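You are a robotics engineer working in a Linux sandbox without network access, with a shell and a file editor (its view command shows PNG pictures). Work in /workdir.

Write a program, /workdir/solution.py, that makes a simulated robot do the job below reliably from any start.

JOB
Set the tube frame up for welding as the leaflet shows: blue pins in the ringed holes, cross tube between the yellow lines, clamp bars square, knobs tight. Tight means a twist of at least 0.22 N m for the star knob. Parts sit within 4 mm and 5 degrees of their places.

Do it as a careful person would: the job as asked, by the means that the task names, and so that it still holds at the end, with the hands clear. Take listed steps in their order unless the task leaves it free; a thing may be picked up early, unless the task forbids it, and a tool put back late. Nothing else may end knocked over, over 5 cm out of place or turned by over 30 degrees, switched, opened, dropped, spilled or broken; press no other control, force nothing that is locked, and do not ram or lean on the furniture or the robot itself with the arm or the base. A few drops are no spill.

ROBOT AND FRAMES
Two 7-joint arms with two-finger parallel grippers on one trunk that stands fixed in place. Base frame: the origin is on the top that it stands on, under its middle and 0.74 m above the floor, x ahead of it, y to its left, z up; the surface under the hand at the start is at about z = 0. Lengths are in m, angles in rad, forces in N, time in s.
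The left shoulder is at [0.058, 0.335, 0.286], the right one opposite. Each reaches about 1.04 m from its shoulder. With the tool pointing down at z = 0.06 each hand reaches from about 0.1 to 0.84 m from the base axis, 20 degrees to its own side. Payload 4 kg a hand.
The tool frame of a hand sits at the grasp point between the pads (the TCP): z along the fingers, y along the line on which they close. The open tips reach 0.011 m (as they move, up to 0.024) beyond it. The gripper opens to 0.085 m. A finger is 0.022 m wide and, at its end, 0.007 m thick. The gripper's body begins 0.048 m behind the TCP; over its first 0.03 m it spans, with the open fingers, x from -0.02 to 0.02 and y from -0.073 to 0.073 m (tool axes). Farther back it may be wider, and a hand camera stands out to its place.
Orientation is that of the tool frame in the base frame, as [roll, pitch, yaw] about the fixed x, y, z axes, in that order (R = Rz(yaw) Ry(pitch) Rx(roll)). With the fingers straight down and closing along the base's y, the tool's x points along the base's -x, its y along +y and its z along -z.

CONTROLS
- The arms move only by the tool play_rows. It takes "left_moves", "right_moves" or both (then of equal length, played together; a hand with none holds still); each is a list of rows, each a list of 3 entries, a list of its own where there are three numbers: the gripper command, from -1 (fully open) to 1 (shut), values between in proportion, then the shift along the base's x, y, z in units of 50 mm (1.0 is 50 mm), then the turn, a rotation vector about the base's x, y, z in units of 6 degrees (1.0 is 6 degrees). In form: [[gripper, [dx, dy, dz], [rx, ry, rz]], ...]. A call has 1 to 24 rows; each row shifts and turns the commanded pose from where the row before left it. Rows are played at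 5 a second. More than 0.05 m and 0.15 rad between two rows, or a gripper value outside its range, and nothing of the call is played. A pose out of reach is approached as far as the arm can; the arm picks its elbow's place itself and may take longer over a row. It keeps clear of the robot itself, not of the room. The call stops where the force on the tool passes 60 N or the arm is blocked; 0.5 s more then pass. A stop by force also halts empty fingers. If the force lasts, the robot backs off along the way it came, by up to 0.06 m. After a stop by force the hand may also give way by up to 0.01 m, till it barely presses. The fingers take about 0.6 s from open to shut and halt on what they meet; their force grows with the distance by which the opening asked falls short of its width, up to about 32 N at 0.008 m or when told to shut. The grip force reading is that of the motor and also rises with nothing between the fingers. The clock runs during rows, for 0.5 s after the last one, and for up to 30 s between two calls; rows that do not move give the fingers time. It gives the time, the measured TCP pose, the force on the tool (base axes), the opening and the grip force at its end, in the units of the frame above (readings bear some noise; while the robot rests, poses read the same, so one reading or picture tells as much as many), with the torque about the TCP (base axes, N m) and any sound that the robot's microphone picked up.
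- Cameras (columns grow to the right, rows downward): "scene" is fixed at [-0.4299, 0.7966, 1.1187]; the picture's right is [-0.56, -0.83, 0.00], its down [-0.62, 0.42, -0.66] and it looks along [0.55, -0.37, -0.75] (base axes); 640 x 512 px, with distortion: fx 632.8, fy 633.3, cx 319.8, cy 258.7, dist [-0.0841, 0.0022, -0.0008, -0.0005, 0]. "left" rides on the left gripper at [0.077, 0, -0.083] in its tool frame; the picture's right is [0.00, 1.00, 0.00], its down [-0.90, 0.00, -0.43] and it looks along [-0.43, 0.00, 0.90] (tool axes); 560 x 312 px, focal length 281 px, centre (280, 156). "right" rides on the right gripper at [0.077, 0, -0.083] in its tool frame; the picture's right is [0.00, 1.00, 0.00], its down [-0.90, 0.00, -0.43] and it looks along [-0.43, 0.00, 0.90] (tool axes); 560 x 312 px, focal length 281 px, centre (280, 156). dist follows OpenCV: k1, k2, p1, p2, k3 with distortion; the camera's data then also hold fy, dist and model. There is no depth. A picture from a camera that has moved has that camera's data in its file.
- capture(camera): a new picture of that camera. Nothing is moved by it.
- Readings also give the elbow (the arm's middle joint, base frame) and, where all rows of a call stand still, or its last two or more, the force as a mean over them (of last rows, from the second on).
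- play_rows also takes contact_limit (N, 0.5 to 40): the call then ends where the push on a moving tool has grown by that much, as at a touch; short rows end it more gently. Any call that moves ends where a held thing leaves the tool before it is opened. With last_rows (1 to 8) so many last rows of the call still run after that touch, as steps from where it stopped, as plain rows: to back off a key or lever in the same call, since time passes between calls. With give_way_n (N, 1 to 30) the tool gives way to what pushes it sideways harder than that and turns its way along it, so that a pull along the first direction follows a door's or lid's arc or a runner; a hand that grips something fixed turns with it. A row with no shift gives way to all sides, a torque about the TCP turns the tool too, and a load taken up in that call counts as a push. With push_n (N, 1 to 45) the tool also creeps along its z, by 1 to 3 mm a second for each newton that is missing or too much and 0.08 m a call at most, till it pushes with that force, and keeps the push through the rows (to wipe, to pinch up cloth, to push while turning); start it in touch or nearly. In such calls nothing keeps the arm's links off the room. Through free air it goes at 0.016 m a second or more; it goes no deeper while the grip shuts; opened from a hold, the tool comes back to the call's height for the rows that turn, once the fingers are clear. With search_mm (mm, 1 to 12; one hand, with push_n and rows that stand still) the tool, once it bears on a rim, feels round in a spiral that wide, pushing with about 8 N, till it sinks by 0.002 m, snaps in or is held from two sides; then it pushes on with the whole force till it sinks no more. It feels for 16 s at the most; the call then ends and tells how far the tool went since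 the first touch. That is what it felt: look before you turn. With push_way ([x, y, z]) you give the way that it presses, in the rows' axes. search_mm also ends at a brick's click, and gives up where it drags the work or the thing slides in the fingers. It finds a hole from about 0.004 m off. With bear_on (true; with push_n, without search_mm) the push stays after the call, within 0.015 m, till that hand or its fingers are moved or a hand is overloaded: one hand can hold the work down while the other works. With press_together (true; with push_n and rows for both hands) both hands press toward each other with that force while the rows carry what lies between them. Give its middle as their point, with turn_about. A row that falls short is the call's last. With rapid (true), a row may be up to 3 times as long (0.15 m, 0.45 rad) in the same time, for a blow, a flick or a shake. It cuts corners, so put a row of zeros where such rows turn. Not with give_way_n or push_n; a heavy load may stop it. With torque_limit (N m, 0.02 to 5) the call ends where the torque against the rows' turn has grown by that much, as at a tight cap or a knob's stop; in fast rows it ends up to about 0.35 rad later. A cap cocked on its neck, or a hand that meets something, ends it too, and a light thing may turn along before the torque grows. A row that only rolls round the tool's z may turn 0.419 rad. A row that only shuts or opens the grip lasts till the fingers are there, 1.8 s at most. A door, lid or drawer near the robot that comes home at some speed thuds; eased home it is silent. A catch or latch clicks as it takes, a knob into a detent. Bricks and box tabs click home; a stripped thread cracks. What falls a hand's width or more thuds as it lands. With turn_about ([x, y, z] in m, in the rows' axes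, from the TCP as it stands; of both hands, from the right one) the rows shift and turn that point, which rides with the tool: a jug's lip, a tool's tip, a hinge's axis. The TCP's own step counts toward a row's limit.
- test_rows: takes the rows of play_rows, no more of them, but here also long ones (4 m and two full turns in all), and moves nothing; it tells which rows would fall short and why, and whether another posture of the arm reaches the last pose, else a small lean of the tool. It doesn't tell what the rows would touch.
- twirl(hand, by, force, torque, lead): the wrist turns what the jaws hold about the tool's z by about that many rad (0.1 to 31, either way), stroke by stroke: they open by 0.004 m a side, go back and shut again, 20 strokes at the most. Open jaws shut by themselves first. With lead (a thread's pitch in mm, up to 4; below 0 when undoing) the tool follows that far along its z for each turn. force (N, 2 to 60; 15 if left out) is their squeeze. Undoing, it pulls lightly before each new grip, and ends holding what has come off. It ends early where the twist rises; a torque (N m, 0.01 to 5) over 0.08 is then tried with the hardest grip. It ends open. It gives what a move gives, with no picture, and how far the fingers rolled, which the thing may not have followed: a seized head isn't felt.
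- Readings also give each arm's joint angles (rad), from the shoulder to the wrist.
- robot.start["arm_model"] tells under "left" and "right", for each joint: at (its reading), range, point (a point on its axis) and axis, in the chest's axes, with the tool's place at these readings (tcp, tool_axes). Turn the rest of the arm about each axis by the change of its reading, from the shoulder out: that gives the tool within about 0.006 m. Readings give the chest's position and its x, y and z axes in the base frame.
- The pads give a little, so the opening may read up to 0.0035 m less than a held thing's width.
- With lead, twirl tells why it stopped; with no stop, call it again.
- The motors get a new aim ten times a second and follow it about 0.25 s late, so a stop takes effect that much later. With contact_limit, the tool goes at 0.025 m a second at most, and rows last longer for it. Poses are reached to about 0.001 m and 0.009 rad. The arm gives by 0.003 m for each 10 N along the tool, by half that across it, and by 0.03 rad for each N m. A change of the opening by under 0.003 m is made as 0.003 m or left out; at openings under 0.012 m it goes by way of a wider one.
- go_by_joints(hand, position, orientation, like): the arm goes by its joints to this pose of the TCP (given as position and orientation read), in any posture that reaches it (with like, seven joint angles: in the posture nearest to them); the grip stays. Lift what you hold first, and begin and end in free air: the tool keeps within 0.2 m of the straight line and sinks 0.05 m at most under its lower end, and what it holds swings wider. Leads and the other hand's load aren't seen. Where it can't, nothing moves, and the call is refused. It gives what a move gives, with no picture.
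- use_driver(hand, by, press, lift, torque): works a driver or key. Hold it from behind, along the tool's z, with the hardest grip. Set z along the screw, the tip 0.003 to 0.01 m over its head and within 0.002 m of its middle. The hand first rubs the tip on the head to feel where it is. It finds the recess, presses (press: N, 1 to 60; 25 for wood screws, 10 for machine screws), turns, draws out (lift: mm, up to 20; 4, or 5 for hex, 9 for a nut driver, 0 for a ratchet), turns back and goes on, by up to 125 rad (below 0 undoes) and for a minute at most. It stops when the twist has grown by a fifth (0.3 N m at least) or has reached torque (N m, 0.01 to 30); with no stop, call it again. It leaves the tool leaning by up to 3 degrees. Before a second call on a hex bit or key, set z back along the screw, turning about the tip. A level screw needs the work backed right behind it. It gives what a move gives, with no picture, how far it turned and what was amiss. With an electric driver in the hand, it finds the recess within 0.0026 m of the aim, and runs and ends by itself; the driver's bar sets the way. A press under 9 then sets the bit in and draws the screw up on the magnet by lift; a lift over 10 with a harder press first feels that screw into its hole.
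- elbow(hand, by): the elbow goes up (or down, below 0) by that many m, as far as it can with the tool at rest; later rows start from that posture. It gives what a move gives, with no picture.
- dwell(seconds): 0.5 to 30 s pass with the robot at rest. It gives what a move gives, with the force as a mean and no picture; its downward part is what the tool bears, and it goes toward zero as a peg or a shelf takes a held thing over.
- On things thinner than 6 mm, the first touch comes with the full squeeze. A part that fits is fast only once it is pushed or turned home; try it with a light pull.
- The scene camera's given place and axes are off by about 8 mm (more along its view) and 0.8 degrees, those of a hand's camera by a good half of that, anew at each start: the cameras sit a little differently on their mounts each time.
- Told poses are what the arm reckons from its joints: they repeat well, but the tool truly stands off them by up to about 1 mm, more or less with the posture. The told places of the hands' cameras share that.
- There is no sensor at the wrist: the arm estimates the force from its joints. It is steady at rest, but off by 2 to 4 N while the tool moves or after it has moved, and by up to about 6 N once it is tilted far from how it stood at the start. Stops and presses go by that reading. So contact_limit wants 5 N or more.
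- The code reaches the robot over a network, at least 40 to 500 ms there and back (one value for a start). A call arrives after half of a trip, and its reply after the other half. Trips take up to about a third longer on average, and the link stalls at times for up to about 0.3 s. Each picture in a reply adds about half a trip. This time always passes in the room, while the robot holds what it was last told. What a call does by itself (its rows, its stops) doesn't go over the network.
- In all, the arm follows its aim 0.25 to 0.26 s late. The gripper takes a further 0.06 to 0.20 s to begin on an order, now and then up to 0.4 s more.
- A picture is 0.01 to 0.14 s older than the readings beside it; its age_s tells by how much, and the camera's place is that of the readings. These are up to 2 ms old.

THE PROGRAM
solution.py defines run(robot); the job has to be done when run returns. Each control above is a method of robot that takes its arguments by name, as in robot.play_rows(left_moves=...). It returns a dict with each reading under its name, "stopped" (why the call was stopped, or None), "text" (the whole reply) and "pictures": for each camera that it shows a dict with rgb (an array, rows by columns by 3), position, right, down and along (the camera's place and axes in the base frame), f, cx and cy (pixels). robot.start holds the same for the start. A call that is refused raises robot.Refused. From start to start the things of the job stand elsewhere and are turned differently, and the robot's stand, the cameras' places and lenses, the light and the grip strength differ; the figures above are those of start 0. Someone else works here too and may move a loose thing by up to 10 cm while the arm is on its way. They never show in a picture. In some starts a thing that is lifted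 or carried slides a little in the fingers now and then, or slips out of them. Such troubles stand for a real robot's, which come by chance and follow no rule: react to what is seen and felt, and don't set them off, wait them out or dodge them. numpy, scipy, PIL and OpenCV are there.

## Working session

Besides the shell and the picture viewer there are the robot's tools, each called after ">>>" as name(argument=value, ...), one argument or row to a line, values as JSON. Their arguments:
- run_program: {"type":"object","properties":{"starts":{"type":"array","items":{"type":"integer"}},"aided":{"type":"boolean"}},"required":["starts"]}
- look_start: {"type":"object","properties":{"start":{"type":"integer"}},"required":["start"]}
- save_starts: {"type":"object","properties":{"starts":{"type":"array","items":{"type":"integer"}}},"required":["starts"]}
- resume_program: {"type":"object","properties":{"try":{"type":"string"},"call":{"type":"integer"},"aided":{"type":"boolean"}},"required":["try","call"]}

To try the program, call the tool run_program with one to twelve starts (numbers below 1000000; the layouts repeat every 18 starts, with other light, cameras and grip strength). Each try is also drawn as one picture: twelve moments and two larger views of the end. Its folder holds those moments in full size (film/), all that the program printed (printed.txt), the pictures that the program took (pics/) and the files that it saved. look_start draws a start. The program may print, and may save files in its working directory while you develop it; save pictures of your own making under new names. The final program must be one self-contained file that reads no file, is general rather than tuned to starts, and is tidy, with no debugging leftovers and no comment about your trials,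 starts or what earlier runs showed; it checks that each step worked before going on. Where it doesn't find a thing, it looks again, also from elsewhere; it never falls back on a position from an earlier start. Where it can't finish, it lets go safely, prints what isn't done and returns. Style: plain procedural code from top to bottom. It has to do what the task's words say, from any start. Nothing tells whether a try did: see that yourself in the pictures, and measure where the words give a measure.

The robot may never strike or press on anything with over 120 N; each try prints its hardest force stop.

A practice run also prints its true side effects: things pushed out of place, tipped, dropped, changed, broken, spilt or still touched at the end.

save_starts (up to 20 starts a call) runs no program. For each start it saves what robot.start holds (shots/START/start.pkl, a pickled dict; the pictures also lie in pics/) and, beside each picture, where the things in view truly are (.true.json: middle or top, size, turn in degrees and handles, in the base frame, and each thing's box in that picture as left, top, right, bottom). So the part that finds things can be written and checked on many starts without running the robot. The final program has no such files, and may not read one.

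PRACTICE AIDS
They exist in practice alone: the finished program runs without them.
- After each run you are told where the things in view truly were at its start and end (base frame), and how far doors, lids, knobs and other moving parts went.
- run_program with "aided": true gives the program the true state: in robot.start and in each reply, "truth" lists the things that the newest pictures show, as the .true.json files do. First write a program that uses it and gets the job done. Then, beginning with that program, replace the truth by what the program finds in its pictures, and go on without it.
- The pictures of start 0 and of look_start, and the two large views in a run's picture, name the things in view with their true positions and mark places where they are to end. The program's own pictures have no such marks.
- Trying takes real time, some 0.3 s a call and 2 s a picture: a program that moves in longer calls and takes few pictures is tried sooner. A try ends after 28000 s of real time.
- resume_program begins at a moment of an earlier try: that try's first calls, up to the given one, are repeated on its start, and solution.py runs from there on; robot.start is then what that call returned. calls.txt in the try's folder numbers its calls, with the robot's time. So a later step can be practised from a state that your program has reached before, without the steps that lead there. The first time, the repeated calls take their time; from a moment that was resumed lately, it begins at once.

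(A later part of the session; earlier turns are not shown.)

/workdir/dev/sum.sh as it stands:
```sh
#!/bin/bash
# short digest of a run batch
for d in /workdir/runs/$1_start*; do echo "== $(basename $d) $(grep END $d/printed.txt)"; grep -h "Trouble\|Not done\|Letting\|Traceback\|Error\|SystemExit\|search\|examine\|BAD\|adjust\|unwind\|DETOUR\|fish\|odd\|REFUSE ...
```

>>> run_program(
  starts=[112,116,90,101,102,103,104,105,106,107],
  aided=true,
)

```text
start 112: the program ran to its end; ended at 1139 s after 525 calls; force stops 0; side effects: none; picture: runs/041_start112/film.png
truly, at the start (base frame, m): stop pin middle [0.201, -0.069, 0.025], turned -164.0 degrees; stop pin middle [0.145, -0.086, 0.025], turned -164.0 degrees; stop pin middle [0.089, -0.102, 0.025], turned -164.0 degrees; stop pin middle [0.217, -0.127, 0.025], turned -164.0 degrees; stop pin middle [0.162, -0.143, 0.025], turned -164.0 degrees; stop pin middle [0.106, -0.159, 0.025], turned -164.0 degrees; long mitred tube middle [0.742, 0.316, 0.01], turned -56.0 degrees; short mitred tube middle [0.631, 0.274, 0.01], turned -167.0 degrees; clamp bar middle [0.001, -0.147, 0.005], turned -154.0 degrees; long mitred tube middle [0.806, 0.387, 0.01], turned 144.0 degrees; short mitred tube middle [0.649, 0.188, 0.01], turned -139.0 degrees; clamp bar middle [-0.08, -0.172, 0.005], turned -129.0 degrees; cross tube middle [0.707, 0.148, 0.01], turned -146.0 degrees; star knob middle [0.344, -0.199, 0.012], turned -120.0 degrees; star knob middle [0.187, -0.28, 0.012], turned -161.0 degrees; leaflet middle [0.583, -0.082, 0.133], turned -148.0 degrees
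truly, at the end (base frame, m): stop pin middle [0.389, 0.249, 0.039], turned -114.0 degrees; stop pin middle [0.329, -0.028, 0.039], turned -135.0 degrees; stop pin middle [0.221, 0.141, 0.039], turned 179.0 degrees; stop pin middle [0.486, 0.192, 0.039], turned -109.0 degrees; stop pin middle [0.497, 0.08, 0.039], turned -110.0 degrees; stop pin middle [0.232, 0.03, 0.039], turned -131.0 degrees; long mitred tube middle [0.401, 0.045, 0.046], turned 33.0 degrees; short mitred tube middle [0.467, 0.18, 0.046], turned 123.0 degrees; clamp bar middle [0.297, 0.07, 0.061], turned -146.0 degrees; long mitred tube middle [0.318, 0.176, 0.046], turned -148.0 degrees; short mitred tube middle [0.251, 0.044, 0.046], turned -57.0 degrees; clamp bar middle [0.422, 0.151, 0.061], turned -148.0 degrees; cross tube middle [0.359, 0.11, 0.046], turned -57.0 degrees; star knob middle [0.422, 0.15, 0.078], turned -90.0 degrees; star knob middle [0.295, 0.07, 0.078], turned -151.0 degrees; welding rod pack middle [0.194, -0.41, 0.025], turned -145.0 degrees

start 116: the program ran to its end; ended at 1210 s after 621 calls; force stops 0; side effects: none; picture: runs/041_start116/film.png
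truly, at the start (base frame, m): stop pin middle [0.206, -0.024, 0.025], turned -143.0 degrees; stop pin middle [0.159, -0.058, 0.025], turned -143.0 degrees; stop pin middle [0.113, -0.093, 0.025], turned -143.0 degrees; stop pin middle [0.242, -0.072, 0.025], turned -143.0 degrees; stop pin middle [0.195, -0.107, 0.025], turned -143.0 degrees; stop pin middle [0.149, -0.141, 0.025], turned -143.0 degrees; long mitred tube middle [0.666, 0.439, 0.01], turned -40.0 degrees; short mitred tube middle [0.548, 0.379, 0.01], turned 65.0 degrees; clamp bar middle [0.048, -0.173, 0.005], turned -135.0 degrees; long mitred tube middle [0.751, 0.445, 0.01], turned -37.0 degrees; short mitred tube middle [0.62, 0.309, 0.01], turned -109.0 degrees; clamp bar middle [-0.053, -0.201, 0.005], turned -134.0 degrees; cross tube middle [0.727, 0.232, 0.01], turned -167.0 degrees; star knob middle [0.264, -0.16, 0.012], turned -139.0 degrees; star knob middle [0.403, -0.229, 0.012], turned -142.0 degrees; leaflet middle [0.595, -0.057, 0.133], turned -135.0 degrees
truly, at the end (base frame, m): stop pin middle [0.279, 0.02, 0.039], turned -141.0 degrees; stop pin middle [0.236, 0.125, 0.039], turned -121.0 degrees; stop pin middle [0.369, 0.275, 0.039], turned -73.0 degrees; stop pin middle [0.387, -0.008, 0.039], turned -119.0 degrees; stop pin middle [0.52, 0.141, 0.039], turned -98.0 degrees; stop pin middle [0.478, 0.245, 0.039], turned -73.0 degrees; long mitred tube middle [0.437, 0.081, 0.046], turned 48.0 degrees; short mitred tube middle [0.292, 0.038, 0.046], turned -41.0 degrees; clamp bar middle [0.328, 0.077, 0.061], turned -131.0 degrees; long mitred tube middle [0.32, 0.185, 0.046], turned -132.0 degrees; short mitred tube middle [0.463, 0.228, 0.046], turned 139.0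 degrees; clamp bar middle [0.428, 0.189, 0.061], turned 49.0 degrees; cross tube middle [0.38, 0.133, 0.046], turned 139.0 degrees; star knob middle [0.427, 0.188, 0.078], turned -119.0 degrees; star knob middle [0.327, 0.076, 0.078], turned -151.0 degrees; welding rod pack middle [0.36, -0.414, 0.025], turned -130.0 degrees

start 90: the program ran to its end; ended at 1297 s after 656 calls; force stops 0; side effects: none; picture: runs/041_start90/film.png
truly, at the start (base frame, m): stop pin middle [0.398, -0.046, 0.025], turned -90.0 degrees; stop pin middle [0.399, -0.104, 0.025], turned -90.0 degrees; stop pin middle [0.399, -0.162, 0.025], turned -90.0 degrees; stop pin middle [0.458, -0.045, 0.025], turned -90.0 degrees; stop pin middle [0.459, -0.103, 0.025], turned -90.0 degrees; stop pin middle [0.459, -0.161, 0.025], turned -90.0 degrees; long mitred tube middle [0.311, 0.618, 0.01], turned 18.0 degrees; short mitred tube middle [0.268, 0.474, 0.01], turned -99.0 degrees; clamp bar middle [0.455, -0.232, 0.005], turned -83.0 degrees; long mitred tube middle [0.301, 0.681, 0.01], turned 14.0 degrees; short mitred tube middle [0.351, 0.477, 0.01], turned -74.0 degrees; clamp bar middle [0.454, -0.321, 0.005], turned -65.0 degrees; cross tube middle [0.41, 0.487, 0.01], turned -85.0 degrees; star knob middle [0.678, 0.051, 0.012], turned -175.0 degrees; star knob middle [0.551, -0.11, 0.012], turned 112.0 degrees; beech pin block middle [0.429, -0.103, 0.011], turned -90.0 degrees
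truly, at the end (base frame, m): stop pin middle [0.208, 0.257, 0.039], turned -58.0 degrees; stop pin middle [0.357, 0.033, 0.039], turned -78.0 degrees; stop pin middle [0.295, 0.327, 0.039], turned -33.0 degrees; stop pin middle [0.404, 0.298, 0.039], turned -53.0 degrees; stop pin middle [0.445, 0.102, 0.039], turned -76.0 degrees; stop pin middle [0.249, 0.061, 0.039], turned -51.0 degrees; long mitred tube middle [0.25, 0.163, 0.046], turned -78.0 degrees; short mitred tube middle [0.354, 0.055, 0.046], turned 12.0 degrees; long mitred tube middle [0.403, 0.196, 0.046], turned 102.0 degrees; short mitred tube middle [0.301, 0.304, 0.046], turned -168.0 degrees; clamp bar middle [0.342, 0.106, 0.061], turned -78.0 degrees; cross tube middle [0.326, 0.179, 0.046], turned -168.0 degrees; star knob middle [0.343, 0.105, 0.078], turned -46.0 degrees; punch holder middle [0.261, -0.677, 0.008], turned 12.0 degrees; oilstone case middle [0.475, -0.525, 0.023], turned -82.0 degrees; welding wire pack middle [0.503, 0.748, 0.025], turned -83.0 degrees

start 101: the program ran to its end; ended at 1239 s after 635 calls; force stops 0; side effects: none; picture: runs/041_start101/film.png
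truly, at the start (base frame, m): stop pin middle [0.385, -0.074, 0.025], turned -79.0 degrees; stop pin middle [0.396, -0.131, 0.025], turned -79.0 degrees; stop pin middle [0.407, -0.188, 0.025], turned -79.0 degrees; stop pin middle [0.444, -0.063, 0.025], turned -79.0 degrees; stop pin middle [0.455, -0.12, 0.025], turned -79.0 degrees; stop pin middle [0.466, -0.176, 0.025], turned -79.0 degrees; long mitred tube middle [0.439, 0.596, 0.01], turned 8.0 degrees; short mitred tube middle [0.309, 0.454, 0.01], turned 120.0 degrees; clamp bar middle [0.289, -0.285, 0.005], turned -95.0 degrees; long mitred tube middle [0.263, 0.636, 0.01], turned -169.0 degrees; short mitred tube middle [0.401, 0.464, 0.01], turned -92.0 degrees; clamp bar middle [0.468, -0.343, 0.005], turned -71.0 degrees; cross tube middle [0.455, 0.48, 0.01], turned -85.0 degrees; star knob middle [0.578, -0.072, 0.012], turned -82.0 degrees; star knob middle [0.608, -0.155, 0.012], turned -111.0 degrees; beech pin block middle [0.426, -0.125, 0.011], turned -79.0 degrees
truly, at the end (base frame, m): stop pin middle [0.36, 0.004, 0.039], turned -71.0 degrees; stop pin middle [0.324, 0.302, 0.039], turned -27.0 degrees; stop pin middle [0.43, 0.265, 0.039], turned -26.0 degrees; stop pin middle [0.454, 0.066, 0.039], turned -73.0 degrees; stop pin middle [0.23, 0.241, 0.039], turned -27.0 degrees; stop pin middle [0.254, 0.042, 0.039], turned -27.0 degrees; long mitred tube middle [0.264, 0.144, 0.046], turned -83.0 degrees; short mitred tube middle [0.357, 0.027, 0.046], turned 7.0 degrees; clamp bar middle [0.35, 0.079, 0.061], turned -83.0 degrees; long mitred tube middle [0.419, 0.164, 0.046], turned 97.0 degrees; short mitred tube middle [0.325, 0.279, 0.046], turned -173.0 degrees; clamp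 bar middle [0.333, 0.228, 0.061], turned -83.0 degrees; cross tube middle [0.34, 0.153, 0.046], turned 7.0 degrees; star knob middle [0.351, 0.078, 0.078], turned -86.0 degrees; star knob middle [0.333, 0.227, 0.078], turned -82.0 degrees; oilstone case middle [0.428, -0.561, 0.023], turned -87.0 degrees

start 102: the program ran to its end; ended at 1164 s after 530 calls; force stops 0; side effects: none; picture: runs/041_start102/film.png
truly, at the start (base frame, m): stop pin middle [0.424, -0.055, 0.025], turned -116.0 degrees; stop pin middle [0.399, -0.108, 0.025], turned -116.0 degrees; stop pin middle [0.374, -0.16, 0.025], turned -116.0 degrees; stop pin middle [0.478, -0.081, 0.025], turned -116.0 degrees; stop pin middle [0.453, -0.134, 0.025], turned -116.0 degrees; stop pin middle [0.428, -0.186, 0.025], turned -116.0 degrees; long mitred tube middle [0.556, 0.577, 0.01], turned -10.0 degrees; short mitred tube middle [0.49, 0.461, 0.01], turned -99.0 degrees; clamp bar middle [0.256, -0.235, 0.005], turned -107.0 degrees; long mitred tube middle [0.518, 0.68, 0.01], turned 4.0 degrees; short mitred tube middle [0.547, 0.452, 0.01], turned -103.0 degrees; clamp bar middle [0.339, -0.323, 0.005], turned -101.0 degrees; cross tube middle [0.674, 0.465, 0.01], turned -124.0 degrees; star knob middle [0.573, -0.112, 0.012], turned 31.0 degrees; star knob middle [0.557, -0.188, 0.012], turned -77.0 degrees; beech pin block middle [0.426, -0.121, 0.011], turned -116.0 degrees
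truly, at the end (base frame, m): stop pin middle [0.33, 0.293, 0.039], turned -80.0 degrees; stop pin middle [0.299, 0.096, 0.039], turned -104.0 degrees; stop pin middle [0.437, 0.327, 0.039], turned -57.0 degrees; stop pin middle [0.528, 0.262, 0.039], turned -80.0 degrees; stop pin middle [0.497, 0.064, 0.039], turned -102.0 degrees; stop pin middle [0.39, 0.03, 0.039], turned -101.0 degrees; long mitred tube middle [0.337, 0.19, 0.046], turned -99.0 degrees; short mitred tube middle [0.434, 0.304, 0.046], turned 171.0 degrees; clamp bar middle [0.425, 0.253, 0.061], turned -99.0 degrees; long mitred tube middle [0.49, 0.167, 0.046], turned 81.0 degrees; short mitred tube middle [0.393, 0.054, 0.046], turned -9.0 degrees; clamp bar middle [0.401, 0.105, 0.061], turned 81.0 degrees; cross tube middle [0.413, 0.179, 0.046], turned -9.0 degrees; star knob middle [0.426, 0.253, 0.078], turned 31.0 degrees; star knob middle [0.403, 0.103, 0.078], turned -59.0 degrees; oilstone case middle [0.302, -0.533, 0.023], turned -103.0 degrees

start 103: the program ran to its end; ended at 1695 s after 840 calls; force stops 0; side effects: none; picture: runs/041_start103/film.png
truly, at the start (base frame, m): stop pin middle [0.339, -0.066, 0.025], turned -112.0 degrees; stop pin middle [0.317, -0.119, 0.025], turned -112.0 degrees; stop pin middle [0.295, -0.173, 0.025], turned -112.0 degrees; stop pin middle [0.394, -0.089, 0.025], turned -112.0 degrees; stop pin middle [0.372, -0.142, 0.025], turned -112.0 degrees; stop pin middle [0.35, -0.196, 0.025], turned -112.0 degrees; long mitred tube middle [0.462, 0.574, 0.01], turned -7.0 degrees; short mitred tube middle [0.451, 0.43, 0.01], turned -128.0 degrees; clamp bar middle [0.251, -0.249, 0.005], turned -95.0 degrees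; long mitred tube middle [0.539, 0.665, 0.01], turned -38.0 degrees; short mitred tube middle [0.543, 0.417, 0.01], turned -101.0 degrees; clamp bar middle [0.332, -0.366, 0.005], turned -87.0 degrees; cross tube middle [0.6, 0.416, 0.01], turned -99.0 degrees; star knob middle [0.568, -0.171, 0.012], turned 82.0 degrees; star knob middle [0.421, -0.296, 0.012], turned -127.0 degrees; beech pin block middle [0.344, -0.131, 0.011], turned -112.0 degrees
truly, at the end (base frame, m): stop pin middle [0.352, 0.008, 0.039], turned -103.0 degrees; stop pin middle [0.265, 0.079, 0.039], turned 154.0 degrees; stop pin middle [0.505, 0.23, 0.039], turned -59.0 degrees; stop pin middle [0.309, 0.274, 0.039], turned -80.0 degrees; stop pin middle [0.418, 0.301, 0.039], turned -57.0 degrees; stop pin middle [0.461, 0.035, 0.039], turned -80.0 degrees; long mitred tube middle [0.461, 0.137, 0.046], turned 77.0 degrees; short mitred tube middle [0.413, 0.279, 0.046], turned 167.0 degrees; clamp bar middle [0.402, 0.228, 0.061], turned -104.0 degrees; long mitred tube middle [0.309, 0.172, 0.046], turned -103.0 degrees; short mitred tube middle [0.356, 0.03, 0.046], turned -13.0 degrees; clamp bar middle [0.368, 0.081, 0.061], turned -103.0 degrees; cross tube middle [0.385, 0.154, 0.046], turned 167.0 degrees; star knob middle [0.367, 0.082, 0.078], turned 149.0 degrees; star knob middle [0.402, 0.226, 0.078], turned -93.0 degrees; oilstone case middle [0.225, -0.548, 0.023], turned -107.0 degrees

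start 104: the program ran to its end; ended at 1090 s after 554 calls; force stops 0; side effects: none; picture: runs/041_start104/film.png
truly, at the start (base frame, m): stop pin middle [0.4, -0.115, 0.025], turned -85.0 degrees; stop pin middle [0.405, -0.173, 0.025], turned -85.0 degrees; stop pin middle [0.41, -0.231, 0.025], turned -85.0 degrees; stop pin middle [0.46, -0.11, 0.025], turned -85.0 degrees; stop pin middle [0.465, -0.168, 0.025], turned -85.0 degrees; stop pin middle [0.47, -0.226, 0.025], turned -85.0 degrees; long mitred tube middle [0.291, 0.564, 0.01], turned 4.0 degrees; short mitred tube middle [0.301, 0.447, 0.01], turned -77.0 degrees; clamp bar middle [0.27, -0.248, 0.005], turned -65.0 degrees; long mitred tube middle [0.362, 0.662, 0.01], turned -169.0 degrees; short mitred tube middle [0.38, 0.454, 0.01], turned -85.0 degrees; clamp bar middle [0.344, -0.411, 0.005], turned -94.0 degrees; cross tube middle [0.494, 0.452, 0.01], turned -100.0 degrees; star knob middle [0.524, -0.135, 0.012], turned -83.0 degrees; star knob middle [0.621, -0.159, 0.012], turned 97.0 degrees; leaflet middle [0.603, 0.157, 0.133], turned -85.0 degrees
truly, at the end (base frame, m): stop pin middle [0.326, 0.285, 0.039], turned -33.0 degrees; stop pin middle [0.352, -0.015, 0.039], turned -51.0 degrees; stop pin middle [0.248, 0.027, 0.039], turned -26.0 degrees; stop pin middle [0.43, 0.244, 0.039], turned -57.0 degrees; stop pin middle [0.231, 0.227, 0.039], turned -35.0 degrees; stop pin middle [0.448, 0.045, 0.039], turned -59.0 degrees; long mitred tube middle [0.262, 0.129, 0.046], turned -85.0 degrees; short mitred tube middle [0.327, 0.263, 0.046], turned -175.0 degrees; clamp bar middle [0.332, 0.21, 0.061], turned -85.0 degrees; long mitred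 tube middle [0.417, 0.143, 0.046], turned 95.0 degrees; short mitred tube middle [0.353, 0.008, 0.046], turned 3.0 degrees; clamp bar middle [0.346, 0.061, 0.061], turned -85.0 degrees; cross tube middle [0.338, 0.136, 0.046], turned -175.0 degrees; star knob middle [0.333, 0.209, 0.078], turned -63.0 degrees; star knob middle [0.345, 0.062, 0.078], turned 114.0 degrees; oilstone case middle [0.404, -0.582, 0.023], turned -89.0 degrees

start 105: the program ran to its end; ended at 1144 s after 526 calls; force stops 0; side effects: none; picture: runs/041_start105/film.png
truly, at the start (base frame, m): stop pin middle [0.413, -0.043, 0.025], turned -81.0 degrees; stop pin middle [0.422, -0.1, 0.025], turned -81.0 degrees; stop pin middle [0.431, -0.158, 0.025], turned -81.0 degrees; stop pin middle [0.472, -0.034, 0.025], turned -81.0 degrees; stop pin middle [0.481, -0.091, 0.025], turned -81.0 degrees; stop pin middle [0.49, -0.148, 0.025], turned -81.0 degrees; long mitred tube middle [0.288, 0.629, 0.01], turned 15.0 degrees; short mitred tube middle [0.295, 0.484, 0.01], turned -80.0 degrees; clamp bar middle [0.453, -0.242, 0.005], turned -76.0 degrees; long mitred tube middle [0.294, 0.731, 0.01], turned -156.0 degrees; short mitred tube middle [0.363, 0.499, 0.01], turned -61.0 degrees; clamp bar middle [0.405, -0.337, 0.005], turned -84.0 degrees; cross tube middle [0.431, 0.544, 0.01], turned -82.0 degrees; star knob middle [0.616, -0.022, 0.012], turned -83.0 degrees; star knob middle [0.554, -0.1, 0.012], turned -63.0 degrees; welding wire pack middle [0.525, 0.75, 0.025], turned -85.0 degrees
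truly, at the end (base frame, m): stop pin middle [0.446, 0.107, 0.039], turned -71.0 degrees; stop pin middle [0.304, 0.335, 0.039], turned -26.0 degrees; stop pin middle [0.356, 0.039, 0.039], turned -46.0 degrees; stop pin middle [0.411, 0.304, 0.039], turned -48.0 degrees; stop pin middle [0.248, 0.071, 0.039], turned -47.0 degrees; stop pin middle [0.214, 0.269, 0.039], turned -24.0 degrees; long mitred tube middle [0.253, 0.174, 0.046], turned -80.0 degrees; short mitred tube middle [0.308, 0.313, 0.046], turned -170.0 degrees; clamp bar middle [0.317, 0.261, 0.061], turned 100.0 degrees; long mitred tube middle [0.406, 0.201, 0.046], turned 100.0 degrees; short mitred tube middle [0.352, 0.061, 0.046], turned 10.0 degrees; clamp bar middle [0.343, 0.114, 0.061], turned -80.0 degrees; cross tube middle [0.329, 0.187, 0.046], turned -170.0 degrees; star knob middle [0.344, 0.112, 0.078], turned -72.0 degrees; star knob middle [0.318, 0.26, 0.078], turned -45.0 degrees; oilstone case middle [0.455, -0.521, 0.023], turned -84.0 degrees

start 106: the program ran to its end; ended at 1122 s after 543 calls; force stops 0; side effects: none; picture: runs/041_start106/film.png
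truly, at the start (base frame, m): stop pin middle [0.392, -0.089, 0.025], turned -80.0 degrees; stop pin middle [0.402, -0.146, 0.025], turned -80.0 degrees; stop pin middle [0.413, -0.203, 0.025], turned -80.0 degrees; stop pin middle [0.451, -0.078, 0.025], turned -80.0 degrees; stop pin middle [0.461, -0.135, 0.025], turned -80.0 degrees; stop pin middle [0.472, -0.192, 0.025], turned -80.0 degrees; long mitred tube middle [0.327, 0.583, 0.01], turned 8.0 degrees; short mitred tube middle [0.307, 0.451, 0.01], turned -70.0 degrees; clamp bar middle [0.485, -0.272, 0.005], turned -75.0 degrees; long mitred tube middle [0.206, 0.693, 0.01], turned 179.0 degrees; short mitred tube middle [0.376, 0.446, 0.01], turned -85.0 degrees; clamp bar middle [0.383, -0.384, 0.005], turned -81.0 degrees; cross tube middle [0.525, 0.49, 0.01], turned -94.0 degrees; star knob middle [0.608, -0.094, 0.012], turned -69.0 degrees; star knob middle [0.63, -0.192, 0.012], turned -95.0 degrees; welding wire pack middle [0.552, 0.709, 0.025], turned -86.0 degrees
truly, at the end (base frame, m): stop pin middle [0.263, 0.036, 0.039], turned -49.0 degrees; stop pin middle [0.324, 0.298, 0.039], turned -25.0 degrees; stop pin middle [0.37, 0.002, 0.039], turned -48.0 degrees; stop pin middle [0.43, 0.265, 0.039], turned -48.0 degrees; stop pin middle [0.232, 0.233, 0.039], turned -26.0 degrees; stop pin middle [0.462, 0.067, 0.039], turned -47.0 degrees; long mitred tube middle [0.27, 0.137, 0.046], turned -81.0 degrees; short mitred tube middle [0.366, 0.024, 0.046], turned 9.0 degrees; clamp bar middle [0.335, 0.224, 0.061], turned -81.0 degrees; long mitred tube middle [0.424, 0.163, 0.046], turned 99.0 degrees; short mitred tube middle [0.324, 0.276, 0.046], turned -171.0 degrees; clamp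 bar middle [0.358, 0.076, 0.061], turned -81.0 degrees; cross tube middle [0.346, 0.149, 0.046], turned -171.0 degrees; star knob middle [0.359, 0.075, 0.078], turned -58.0 degrees; oilstone case middle [0.459, -0.561, 0.023], turned -85.0 degrees; punch holder middle [0.238, -0.702, 0.008], turned 9.0 degrees

start 107: the program ran to its end; ended at 1304 s after 574 calls; force stops 0; side effects: none; picture: runs/041_start107/film.png
truly, at the start (base frame, m): stop pin middle [0.297, -0.1, 0.025], turned -67.0 degrees; stop pin middle [0.319, -0.153, 0.025], turned -67.0 degrees; stop pin middle [0.342, -0.207, 0.025], turned -67.0 degrees; stop pin middle [0.352, -0.077, 0.025], turned -67.0 degrees; stop pin middle [0.375, -0.13, 0.025], turned -67.0 degrees; stop pin middle [0.397, -0.183, 0.025], turned -67.0 degrees; long mitred tube middle [0.316, 0.639, 0.01], turned 17.0 degrees; short mitred tube middle [0.338, 0.457, 0.01], turned -62.0 degrees; clamp bar middle [0.291, -0.265, 0.005], turned -96.0 degrees; long mitred tube middle [0.465, 0.736, 0.01], turned 178.0 degrees; short mitred tube middle [0.458, 0.46, 0.01], turned -77.0 degrees; cross tube middle [0.54, 0.395, 0.01], turned -89.0 degrees; star knob middle [0.543, -0.105, 0.012], turned -78.0 degrees; star knob middle [0.517, -0.221, 0.012], turned -102.0 degrees; beech pin block middle [0.347, -0.142, 0.011], turned -67.0 degrees; leaflet middle [0.672, 0.165, 0.133], turned -97.0 degrees
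truly, at the end (base frame, m): stop pin middle [0.368, 0.315, 0.039], turned -5.0 degrees; stop pin middle [0.335, 0.016, 0.039], turned -52.0 degrees; stop pin middle [0.44, 0.055, 0.039], turned -54.0 degrees; stop pin middle [0.462, 0.254, 0.039], turned -29.0 degrees; stop pin middle [0.262, 0.276, 0.039], turned -27.0 degrees; stop pin middle [0.241, 0.077, 0.039], turned -27.0 degrees; long mitred tube middle [0.429, 0.157, 0.046], turned 84.0 degrees; short mitred tube middle [0.365, 0.292, 0.046], turned 174.0 degrees; clamp bar middle [0.359, 0.24, 0.061], turned -96.0 degrees; long mitred tube middle [0.274, 0.174, 0.046], turned -96.0 degrees; short mitred tube middle [0.337, 0.038, 0.046], turned -6.0 degrees; clamp bar middle [0.344, 0.09, 0.061], turned 84.0 degrees; cross tube middle [0.351, 0.165, 0.046], turned 174.0 degrees; star knob middle [0.344, 0.089, 0.078], turned -60.0 degrees; star knob middle [0.359, 0.238, 0.078], turned -82.0 degrees; oilstone case middle [0.273, -0.551, 0.023], turned -100.0 degrees
```

```bash
cd /workdir && dev/sum.sh 041 150 25
```

```text
== 041_start101 [635 1239s p92] END cpu 22
[0 0s p0] unwind left
[204 280s p35]    NUDGED beech pin block [0.426, -0.125, 0.011] [0.425, -0.126, 0.011] play_rows [0.2593, 0.7227, 0.3495] [0.4657, -0.1776, 0.0498]
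[272 374s p44]   check BAD [1.5 0.4 0.1 4.6] long tube at [0.4188 0.1618 0.0461] yaw -82.7 up 1.000 q0.96 s0.93 sure
[272 374s p44]   adjust
[324 442s p51]   check BAD [1.7 1.1 0.2 0.3] long tube at [0.2635 0.1425 0.0462] yaw 97.0 up 1.000 q0.96 s0.93 sure
[324 442s p51]   adjust
[350 480s p54]   check BAD [0.9 0.5 0.  0. ] long tube at [0.2645 0.1427 0.046 ] yaw 96.7 up 1.000 q0.98 s0.95 sure
[350 480s p54]   adjust
[368 502s p57]   check BAD [0.8 0.3 0.  2.5] long tube at [0.2646 0.1428 0.046 ] yaw 96.6 up 1.000 q0.98 s0.97 sure
[368 502s p57]   adjust
[389 526s p60] examine short tube at [0.3994 0.4635 0.01  ] yaw 87.6 up 1.000 q1.00 s0.69
Trouble: the short tube was not gripped.
[440 606s p66] examine short tube at [0.4004 0.4649 0.01  ] yaw 88.3 up 1.000 q0.99 s1.00
== 041_start102 [530 1163s p77] END cpu 18
[296 435s p47]   check BAD [0.2 1.2 0.1 1.1] long tube at [0.3382 0.1908 0.0461] yaw 80.9 up 1.000 q1.00 s0.96 sure
[296 435s p47]   adjust
== 041_start103 [840 1695s p128] END cpu 68
Trouble: the pin slipped out of the left hand.
[198 293s p36] search pin
[204 300s p38] examine pin at [0.2879 0.0214 0.063 ] yaw -0.0 up 1.000 q0.87 s1.00
Trouble: the pin was not gripped.
[232 334s p43] examine pin at [0.2885 0.0214 0.0655] yaw 144.3 up 0.982 q0.99 s1.00
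[241 345s p45] examine pin at [0.2855 0.1049 0.0485] yaw -88.3 up 0.000 q0.95 s0.88
Trouble: the clamp bar slipped out of the right hand.
[498 741s p80] search clamp bar
Trouble: the knob did not come tight: the grip shut on nothing.
[561 858s p89] examine knob at [0.3999 0.2241 0.0849] yaw 157.2 up 0.998 q0.00 s0.00
[569 868s p91] search knob
[575 875s p93] odd [0.368 0.192 0.054] 2
[585 888s p96] odd [0.3661 0.195  0.054 ] 3
[585 888s p96] fish knob [0.3661 0.195  0.048 ] 0.03
[585 888s p96] MOVE knob [0.075 0.   ] right cost 0.52 play 0.03 DETOUR cpu 2.0
[628 962s p102]   check BAD [0.  1.4 0.  8.6] cross tube at [0.3849 0.1534 0.046 ] yaw -12.3 up 1.000 q0.27 s0.70
[628 962s p102] examine cross tube at [0.3849 0.1534 0.046 ] yaw -12.3 up 1.000 q0.27 s0.70
[636 974s p104]   adjust
[686 1236s p109] fish knob [0.1915 0.1999 0.0001] 0.008
[686 1236s p109] MOVE knob [0.075 0.   ] right cost 0.02 play 0.008 DETOUR cpu 2.1
Trouble: the knob slipped out of the right hand.
[700 1272s p109] search knob
[706 1280s p111] examine knob at [0.1165 0.2458 0.0024] yaw 14.5 up 0.971 q0.89 s1.00
[723 1305s p115] MOVE knob [0.075 0.   ] right cost 8.12 play 0.016 DETOUR cpu 11.6
[760 1380s p117] examine knob at [0.1912 0.2003 0.0226] yaw 92.7 up 0.011 q0.00 s0.00
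== 041_start104 [554 1090s p83] END cpu 18
Trouble: the pin slipped out of the right hand.
[188 248s p34] search pin
Trouble: the fingers met something beside the long tube.
[249 327s p43] examine long tube at [0.3632 0.661  0.01  ] yaw 11.1 up 1.000 q0.99 s1.00
Trouble: the cross tube slipped out of the left hand.
[398 530s p60] search cross tube
[501 662s p76]    NUDGED beech pin block [0.435, -0.171, 0.011] [0.433, -0.17, 0.011] play_rows [0.2599, 0.722, 0.3505] [0.5248, -0.1344, 0.0289]
== 041_start105 [526 1144s p79] END cpu 17
Trouble: the long tube was not gripped.
[246 361s p40] examine long tube at [0.2938 0.7302 0.01  ] yaw 24.3 up 1.000 q0.99 s1.00
== 041_start106 [543 1122s p85] END cpu 21
[265 372s p46]   check BAD [0.1 1.4 0.1 5. ] long tube at [0.4217 0.1618 0.0461] yaw -81.4 up 1.000 q1.00 s1.00 sure
[265 372s p46]   adjust
[281 396s p49]   check BAD [0.8 0.2 0.1 1.2] long tube at [0.4234 0.1611 0.0461] yaw -81.0 up 1.000 q0.96 s0.93 sure
[281 396s p49]   adjust
[377 529s p62] examine cross tube at [0.5256 0.4897 0.0085] yaw 85.8 up 0.991 q0.97 s1.00
== 041_start107 [574 1304s p82] END cpu 19
[0 0s p0] unwind left
[280 455s p44]   check BAD [2.5 0.4 0.1 0.8] long tube at [0.4284 0.154  0.0461] yaw -96.2 up 1.000 q1.00 s0.95 sure
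[280 455s p44]   adjust
[300 486s p47] MOVE long tube (0, -0.0775) left cost 3.74 play 0.008 DETOUR cpu 0.4
[329 536s p49] examine long tube at [ 0.0782 -0.1279  0.01  ] yaw 173.6 up 1.000 q0.00 s0.00
== 041_start112 [525 1139s p77] END cpu 20
[0 0s p0] unwind left
== 041_start116 [621 1210s p88] END cpu 30
[0 0s p0] unwind left
[247 319s p40] examine long tube at [0.6672 0.4396 0.01  ] yaw 140.3 up 1.000 q0.86 s1.00
[309 404s p50]   check BAD [1.4 0.3 0.  3.6] long tube at [0.3214 0.1852 0.046 ] yaw 48.2 up 1.000 q0.99 s0.94 sure
[309 404s p50]   adjust
[419 555s p62] examine clamp bar at [ 0.0486 -0.1723  0.0065] yaw 135.5 up 0.996 q0.96 s1.00
[554 935s p79] MOVE knob [0.075 0.   ] left cost 0.56 play 0.016 DETOUR cpu 9.2
[576 975s p81] examine knob at [0.6543 0.2623 0.0118] yaw -23.3 up 1.000 q0.00 s0.00
== 041_start90 [656 1297s p98] END cpu 33
[0 0s p0] unwind left
[250 356s p44]   check BAD [1.2 0.2 0.1 2.9] long tube at [0.4024 0.1968 0.0461] yaw -77.9 up 1.000 q1.00 s0.95 sure
[250 356s p44]   adjust
[303 427s p51]   check BAD [0.8 0.4 0.1 2. ] long tube at [0.2506 0.1627 0.0461] yaw 102.1 up 1.000 q0.98 s0.97 sure
[303 427s p51]   adjust
[326 459s p54]   check BAD [1.  0.1 0.  5. ] long tube at [0.2505 0.1625 0.046 ] yaw 101.5 up 1.000 q0.99 s0.93 sure
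[326 459s p54]   adjust
[348 489s p57]   check BAD [1.2 0.6 0.2 1.8] long tube at [0.2496 0.1645 0.0462] yaw 101.9 up 1.000 q1.00 s0.93 sure
[348 489s p57]   adjust
[461 653s p69] examine clamp bar at [ 0.4544 -0.3208  0.008 ] yaw -154.9 up 0.999 q0.94 s1.00
[469 666s p71] examine clamp bar at [ 0.4549 -0.2314  0.0083] yaw 7.2 up 0.933 q0.89 s1.00
[545 776s p82] examine knob at [0.6821 0.052  0.0069] yaw -31.6 up 0.990 q0.89 s1.00
[582 1005s p89] MOVE knob [0.075 0.   ] right cost 0.83 play 0.016 DETOUR cpu 8.3
[606 1052s p91] examine knob at [0.1309 0.1395 0.0111] yaw 67.1 up 1.000 q0.00 s0.00
```

View /workdir/runs/041_start90/film.png

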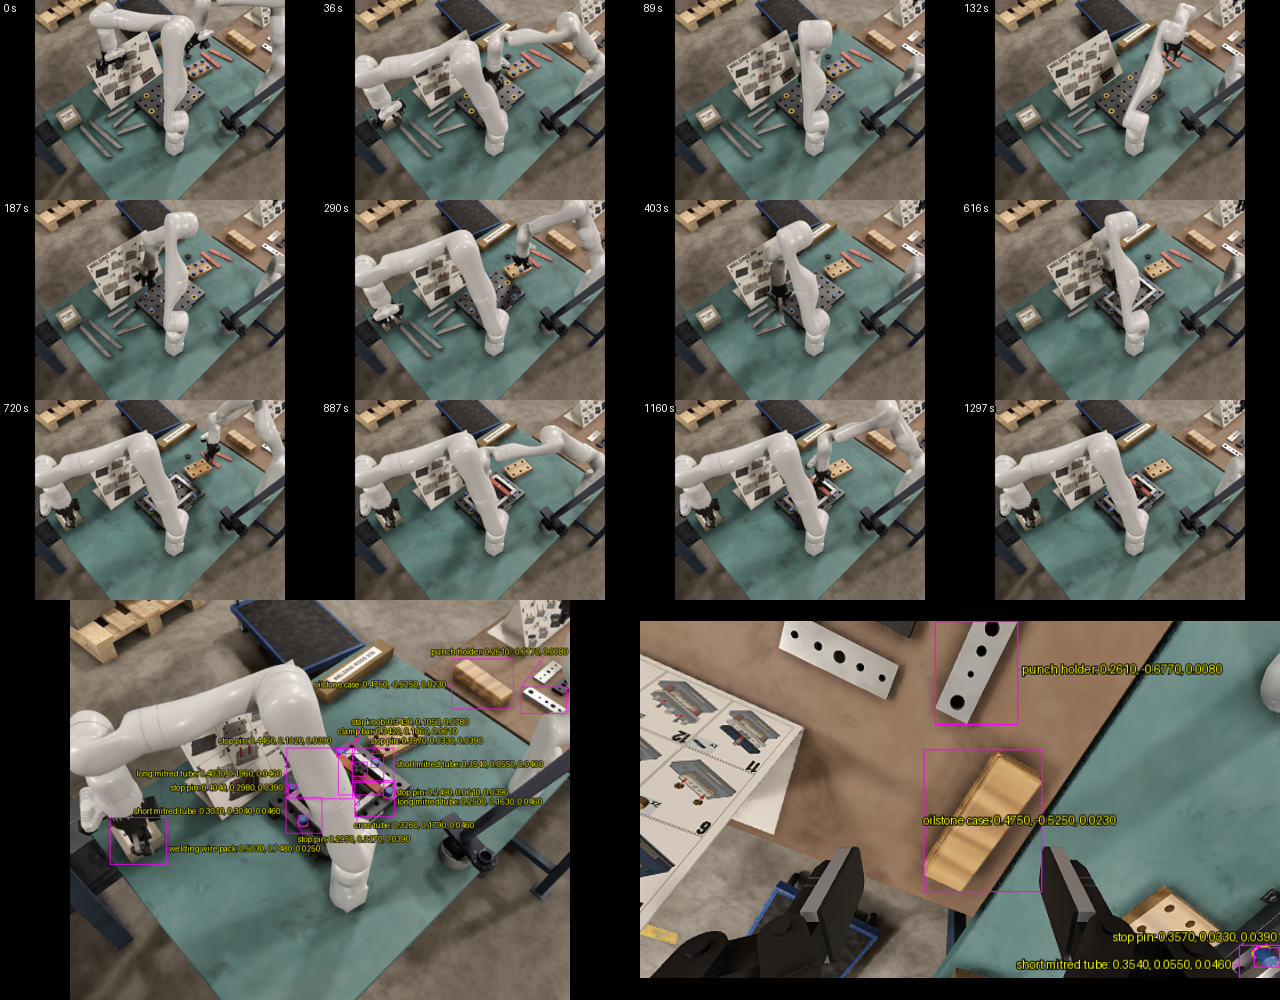

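```bash
cd /workdir && sed -n '/did not come tight/,$p' runs/041_start103/printed.txt | cut -c1-220 | head -120; grep -B12 "did not come tight" runs/041_start103/printed.txt | cut -c1-300
```

```text
Trouble: the knob did not come tight: the grip shut on nothing.
[560 857s p89] recover right [ 0.4015  0.2277  0.1791 -1.9686  0.019  -0.0416] 0.0121
[561 858s p89] examine knob at [0.3999 0.2241 0.0849] yaw 157.2 up 0.998 q0.00 s0.00 | err [33.9 28.1 36.9] mm tilt 180 yaw -179.0
[569 868s p91]    -> knob at [ 0.4225 -0.2946  0.012 ] yaw 17.6 up 1.000 q1.00 s1.00 sure | err [ 1.5  1.4 -0. ] mm tilt 0 yaw -127.0
[569 868s p91] search knob
[569 868s p91] review
[575 875s p93] odd [0.368 0.192 0.054] 2
[585 888s p96] odd [0.3661 0.195  0.054 ] 3
[585 888s p96] fish knob [0.3661 0.195  0.048 ] 0.03
[585 888s p96] MOVE knob [0.075 0.   ] right cost 0.52 pick [ 0.3732  0.1929  0.0649 -2.1081 -0.      0.    ] put [ 0.1914  0.1985  0.0289 -1.9635 -0.      0.    ] play 0.03 DETOUR cpu 2.0
[610 936s p98] review
[628 962s p102]   check BAD [0.  1.4 0.  8.6] cross tube at [0.3849 0.1534 0.046 ] yaw -12.3 up 1.000 q0.27 s0.70 | err [ 3.9 10.4  0. ] mm tilt 0 yaw 173.0
[628 962s p102] examine cross tube at [0.3849 0.1534 0.046 ] yaw -12.3 up 1.000 q0.27 s0.70 | err [ 3.9 10.4  0. ] mm tilt 0 yaw 173.0
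[636 974s p104]    -> cross tube at [0.3831 0.1433 0.046 ] yaw -6.9 up 1.000 q1.00 s0.62 sure | err [ 2.1  0.3 -0. ] mm tilt 0 yaw 173.0
[636 974s p104] MOVE cross tube (0, 0) right cost 0.01 pick [ 0.3831  0.1433  0.0638 -0.121  -0.      0.    ] put [ 0.3852  0.1548  0.0638 -0.2231 -0.      0.    ] play 0.016 direct cpu 0.1
[636 974s p104]   adjust
[641 984s p105]   again cross tube at [0.3818 0.1436 0.046 ] yaw -6.9 up 1.000 q1.00 s0.62 sure | err [ 0.8  0.6 -0. ] mm tilt 0 yaw 173.0
[645 989s p105]   picked gap 0.02 held [0.0001 0.     0.0177]
[646 992s p105]   slid [-0.1 -0.7  0.2 -2.5  3.   1.6] [0.2, 0.8, 0.0]
[651 997s p106]   check OK [0.1 0.1 0.  3.3] cross tube at [0.3853 0.1549 0.046 ] yaw -13.0 up 1.000 q0.90 s0.75 sure | err [ 0.3  0.9 -0. ] mm tilt 0 yaw 167.0
[651 997s p106] MOVE knob [-0.075  0.   ] right cost 0.72 pick [ 0.4211 -0.2942  0.0289  1.2501 -0.     -0.    ] put [ 0.4006  0.2272  0.0949  2.1331 -0.      0.    ] play 0.016 direct cpu 0.6
[661 1017s p107]   again knob at [ 0.4221 -0.2951  0.012 ] yaw 17.7 up 1.000 q1.00 s1.00 sure | err [ 1.1  0.9 -0. ] mm tilt 0 yaw -127.0
[669 1027s p107]   picked gap 0.042 held [-0.0009 -0.0014  0.0171]
[673 1034s p108]   in hand [-0.5  0.   0. ] turn [ 0.  0. -0.]  knob at [0.4015 0.229  0.1478] yaw -147.9 up 1.000 q0.00 s0.00 | err [-0.5  2.  -0.2] mm tilt 1 yaw -76.0
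[680 1044s p108]   lowered [-0.1  0.4 -1.3  6.6 -3.8 -3.9] [-0.6, 2.9, 3.8]
[681 1044s p108]    text twirl fingers rolled: 13.614 strokes: 5
[682 1104s p108]    text twirl fingers rolled: 12.566 strokes: 5
[683 1165s p108]    stop twirl the twist at the wrist rose to the torque asked for
[683 1165s p108]    text twirl fingers rolled: 11.449 strokes: 6 stopped: the twist at the wrist rose to the torque asked for
[683 1233s p108]   screwed [ 0.4025  0.227   0.0984  2.9176  0.012  -0.0196]
[686 1236s p109]   check OK [0.2 0.3 0.  0. ] knob at [0.402  0.2276 0.078 ] yaw -94.3 up 1.000 q1.00 s0.55 sure | err [ 0.   1.6 -0. ] mm tilt 0 yaw -93.0
[686 1236s p109] NOWAY
[686 1236s p109] fish knob [0.1915 0.1999 0.0001] 0.008
[686 1236s p109] MOVE knob [0.075 0.   ] right cost 0.02 pick [ 0.1909  0.2012  0.025   0.4052 -0.      0.    ] put [ 0.1896  0.2003  0.0289  0.3927 -0.      0.    ] play 0.008 DETOUR cpu 2.1
[697 1262s p109]    stop play_rows stopped in row 7 (right hand): the held thing left the tool; the commanded pose is now the measured one
Trouble: the knob slipped out of the right hand.
[697 1264s p109] recover right [ 0.1768  0.1859  0.0969  0.4076  0.005  -0.0016] 0.024
[700 1272s p109] search knob
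[706 1280s p111] examine knob at [0.1165 0.2458 0.0024] yaw 14.5 up 0.971 q0.89 s1.00 | err [  0.5   3.8 -16.6] mm tilt 169 yaw 159.0
[715 1292s p113]    -> knob at [0.1163 0.2465 0.012 ] yaw 158.4 up -1.000 q1.00 s1.00 sure | err [ 0.3  4.5 -7. ] mm tilt 169 yaw 159.0
[715 1292s p113] review
[723 1305s p115] MOVE knob [0.075 0.   ] right cost 8.12 pick [ 0.1209  0.2446  0.0272 -0.3763 -0.8     0.    ] put [ 0.1868  0.1842  0.0247  1.3477  0.7708 -0.    ] play 0.016 DETOUR cpu 11.6
[733 1336s p116]   again knob at [0.1165 0.2467 0.012 ] yaw 158.8 up -1.000 q1.00 s1.00 sure | err [ 0.5  4.7 -7. ] mm tilt 169 yaw 159.0
[741 1347s p116]   picked gap 0.0436 held [-0.0077  0.      0.0148]
[752 1369s p117]   in hand [-0.1  0.2  0. ] turn [-0. -0.  0.]  knob at [0.1902 0.1998 0.0896] yaw -144.6 up -0.005 q0.00 s0.00 | err [0.2 0.8 1.6] mm tilt 90 yaw -176.0
[758 1378s p117]   lowered [ 1.   1.2  2.7 -7.7 11.5  4.6] [1.2, 3.4, 4.7]
[760 1380s p117] examine knob at [0.1912 0.2003 0.0226] yaw 92.7 up 0.011 q0.00 s0.00 | err [-12.8   3.3   3.6] mm tilt 90 yaw 168.0
[771 1412s p118]   plainly right [1.468, 0.553, 0.042, 1.749, -0.058, 0.798, 0.419]
[774 1416s p119]    -> knob at [0.205  0.1969 0.0198] yaw 168.2 up 0.000 q0.96 s1.00 sure | err [ 1.  -0.1  0.8] mm tilt 90 yaw 168.0
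[774 1416s p119] MOVE knob [0.075 0.   ] right cost 3.45 pick [ 0.2085  0.2104  0.0398 -1.7624  0.4206 -0.0357] put [ 0.4958 -0.1332  0.026  -1.1781 -1.15    0.    ] play 0.016 DETOUR cpu 6.0
[778 1434s p120]   again knob at [0.2047 0.1963 0.0198] yaw 167.2 up 0.000 q0.96 s1.00 sure | err [ 0.7 -0.7  0.8] mm tilt 90 yaw 168.0
[783 1441s p120]   picked gap 0.0431 held [-0.0045  0.      0.0246]
[790 1452s p121]   in hand [-0.3  0.   0. ] turn [-0.1  0.   0. ]  knob at [ 0.4882 -0.1144  0.0814] yaw -67.0 up 1.000 q0.00 s0.00 | err [ 1.2 -0.4 -0.6] mm tilt 1 yaw 147.0
[796 1461s p121]   lowered [-0.   0.4 -0.2  3.4 -3.1  8.1] [1.3, 1.6, 11.3]
[798 1464s p121] examine knob at [ 0.4882 -0.1142  0.0119] yaw -68.2 up 1.000 q0.00 s0.00 | err [ 1.2 -1.2 -0.1] mm tilt 0 yaw 145.0
[804 1470s p123]    -> knob at [ 0.4884 -0.1142  0.012 ] yaw -70.4 up 1.000 q1.00 s1.00 sure | err [ 1.4 -1.2 -0. ] mm tilt 0 yaw 145.0
[804 1470s p123] MOVE knob [0.075 0.   ] right cost 0.01 pick [ 0.4888 -0.1129  0.0289 -0.2868  0.      0.    ] put [ 0.3683  0.083   0.0949  0.1696 -0.      0.    ] play 0.016 direct cpu 0.4
[808 1474s p124]   again knob at [ 0.488 -0.114  0.012] yaw -70.6 up 1.000 q1.00 s1.00 sure | err [ 1. -1. -0.] mm tilt 0 yaw 145.0
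[812 1480s p124]   picked gap 0.042 held [-0.0004 -0.0014  0.0173]
[816 1485s p125]   in hand [0.4 0.1 0. ] turn [-0.  0.  0.]  knob at [0.3681 0.0817 0.1478] yaw 99.8 up 1.000 q0.00 s0.00 | err [ 1.1  0.7 -0.2] mm tilt 1 yaw 172.0
[822 1494s p125]   lowered [-0.2  0.2 -1.6  1.5  1.3  0.7] [-1.0, 2.6, 4.8]
[823 1494s p125]    text twirl fingers rolled: 14.992 strokes: 6
[824 1557s p125]    text twirl fingers rolled: 14.992 strokes: 6
[825 1620s p125]    stop twirl the twist at the wrist rose to the torque asked for
[825 1620s p125]    text twirl fingers rolled: 7.557 strokes: 5 stopped: the twist at the wrist rose to the torque asked for
[825 1673s p125]   screwed [ 0.3689  0.0829  0.0982  2.9196  0.012  -0.0156]
[828 1676s p126]   check OK [0.4 0.  0.  0. ] knob at [0.3685 0.0812 0.078 ] yaw -67.7 up 1.000 q1.00 s0.67 sure | err [ 1.5 -0.8 -0. ] mm tilt 0 yaw 149.0
[828 1676s p126] review
[840 1695s p128] END cpu 68
                                                                                                                                                                                                                            
[513 761s p83]   picked gap 0.0279 held [-0.0001  0.      0.0241]
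[517 768s p84]   in hand [-0.1  0.2 -0. ] turn [-0.   0.1 -0. ]  clamp bar at [0.3685 0.0816 0.1303] yaw 167.5 up 1.000 q0.00 s0.00 | err [0.5 0.6 0.3] mm tilt 1 yaw -102.0
[520 774s p84]   lowered [ 0.1 -0.5  0.2 -1.3  0.2 -7.6] [-1.5, -0.2, 4.6]
[523 778s p85]   check OK [1.9 0.7 0.  4.6] clamp bar at [0.3702 0.0805 0.061 ] yaw -12.5 up 1.000 q0.90 s0.68 sure | err [ 2.2 -0.5  0. ] mm tilt 0 yaw -103.0
[523 778s p85] review
[531 788s p87] MOVE knob [-0.075  0.   ] right cost 0.09 pick [ 0.5666 -0.1728  0.0289 -0.7652 -0.     -0.    ] put [ 0.4015  0.2265  0.0949 -0.2231 -0.      0.    ] play 0.016 direct cpu 0.4
[538 802s p88]   again knob at [ 0.5679 -0.1719  0.012 ] yaw 9.6 up 1.000 q0.99 s1.00 sure | err [-0.1 -0.9 -0. ] mm tilt 0 yaw 82.0
[546 813s p88]   picked gap 0.042 held [-0.      0.0014  0.0168]
[550 819s p89]   in hand [-3.5 -0.2  7.9] turn [-0. -2.  0.]  knob at [0.4052 0.2273 0.1405] yaw -102.6 up 0.999 q0.00 s0.00 | err [ 5.2 -1.7 -4.5] mm tilt 1 yaw 113.0
[557 829s p89]   lowered [ 0.2  1.2  1.  -5.6  1.3 -0.6] [-2.3, -0.8, 7.8]
[558 829s p89]    stop twirl the grip shut on nothing
[558 829s p89]    text twirl fingers rolled: 4.887 strokes: 2 stopped: the grip shut on nothing
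Trouble: the knob did not come tight: the grip shut on nothing.
```

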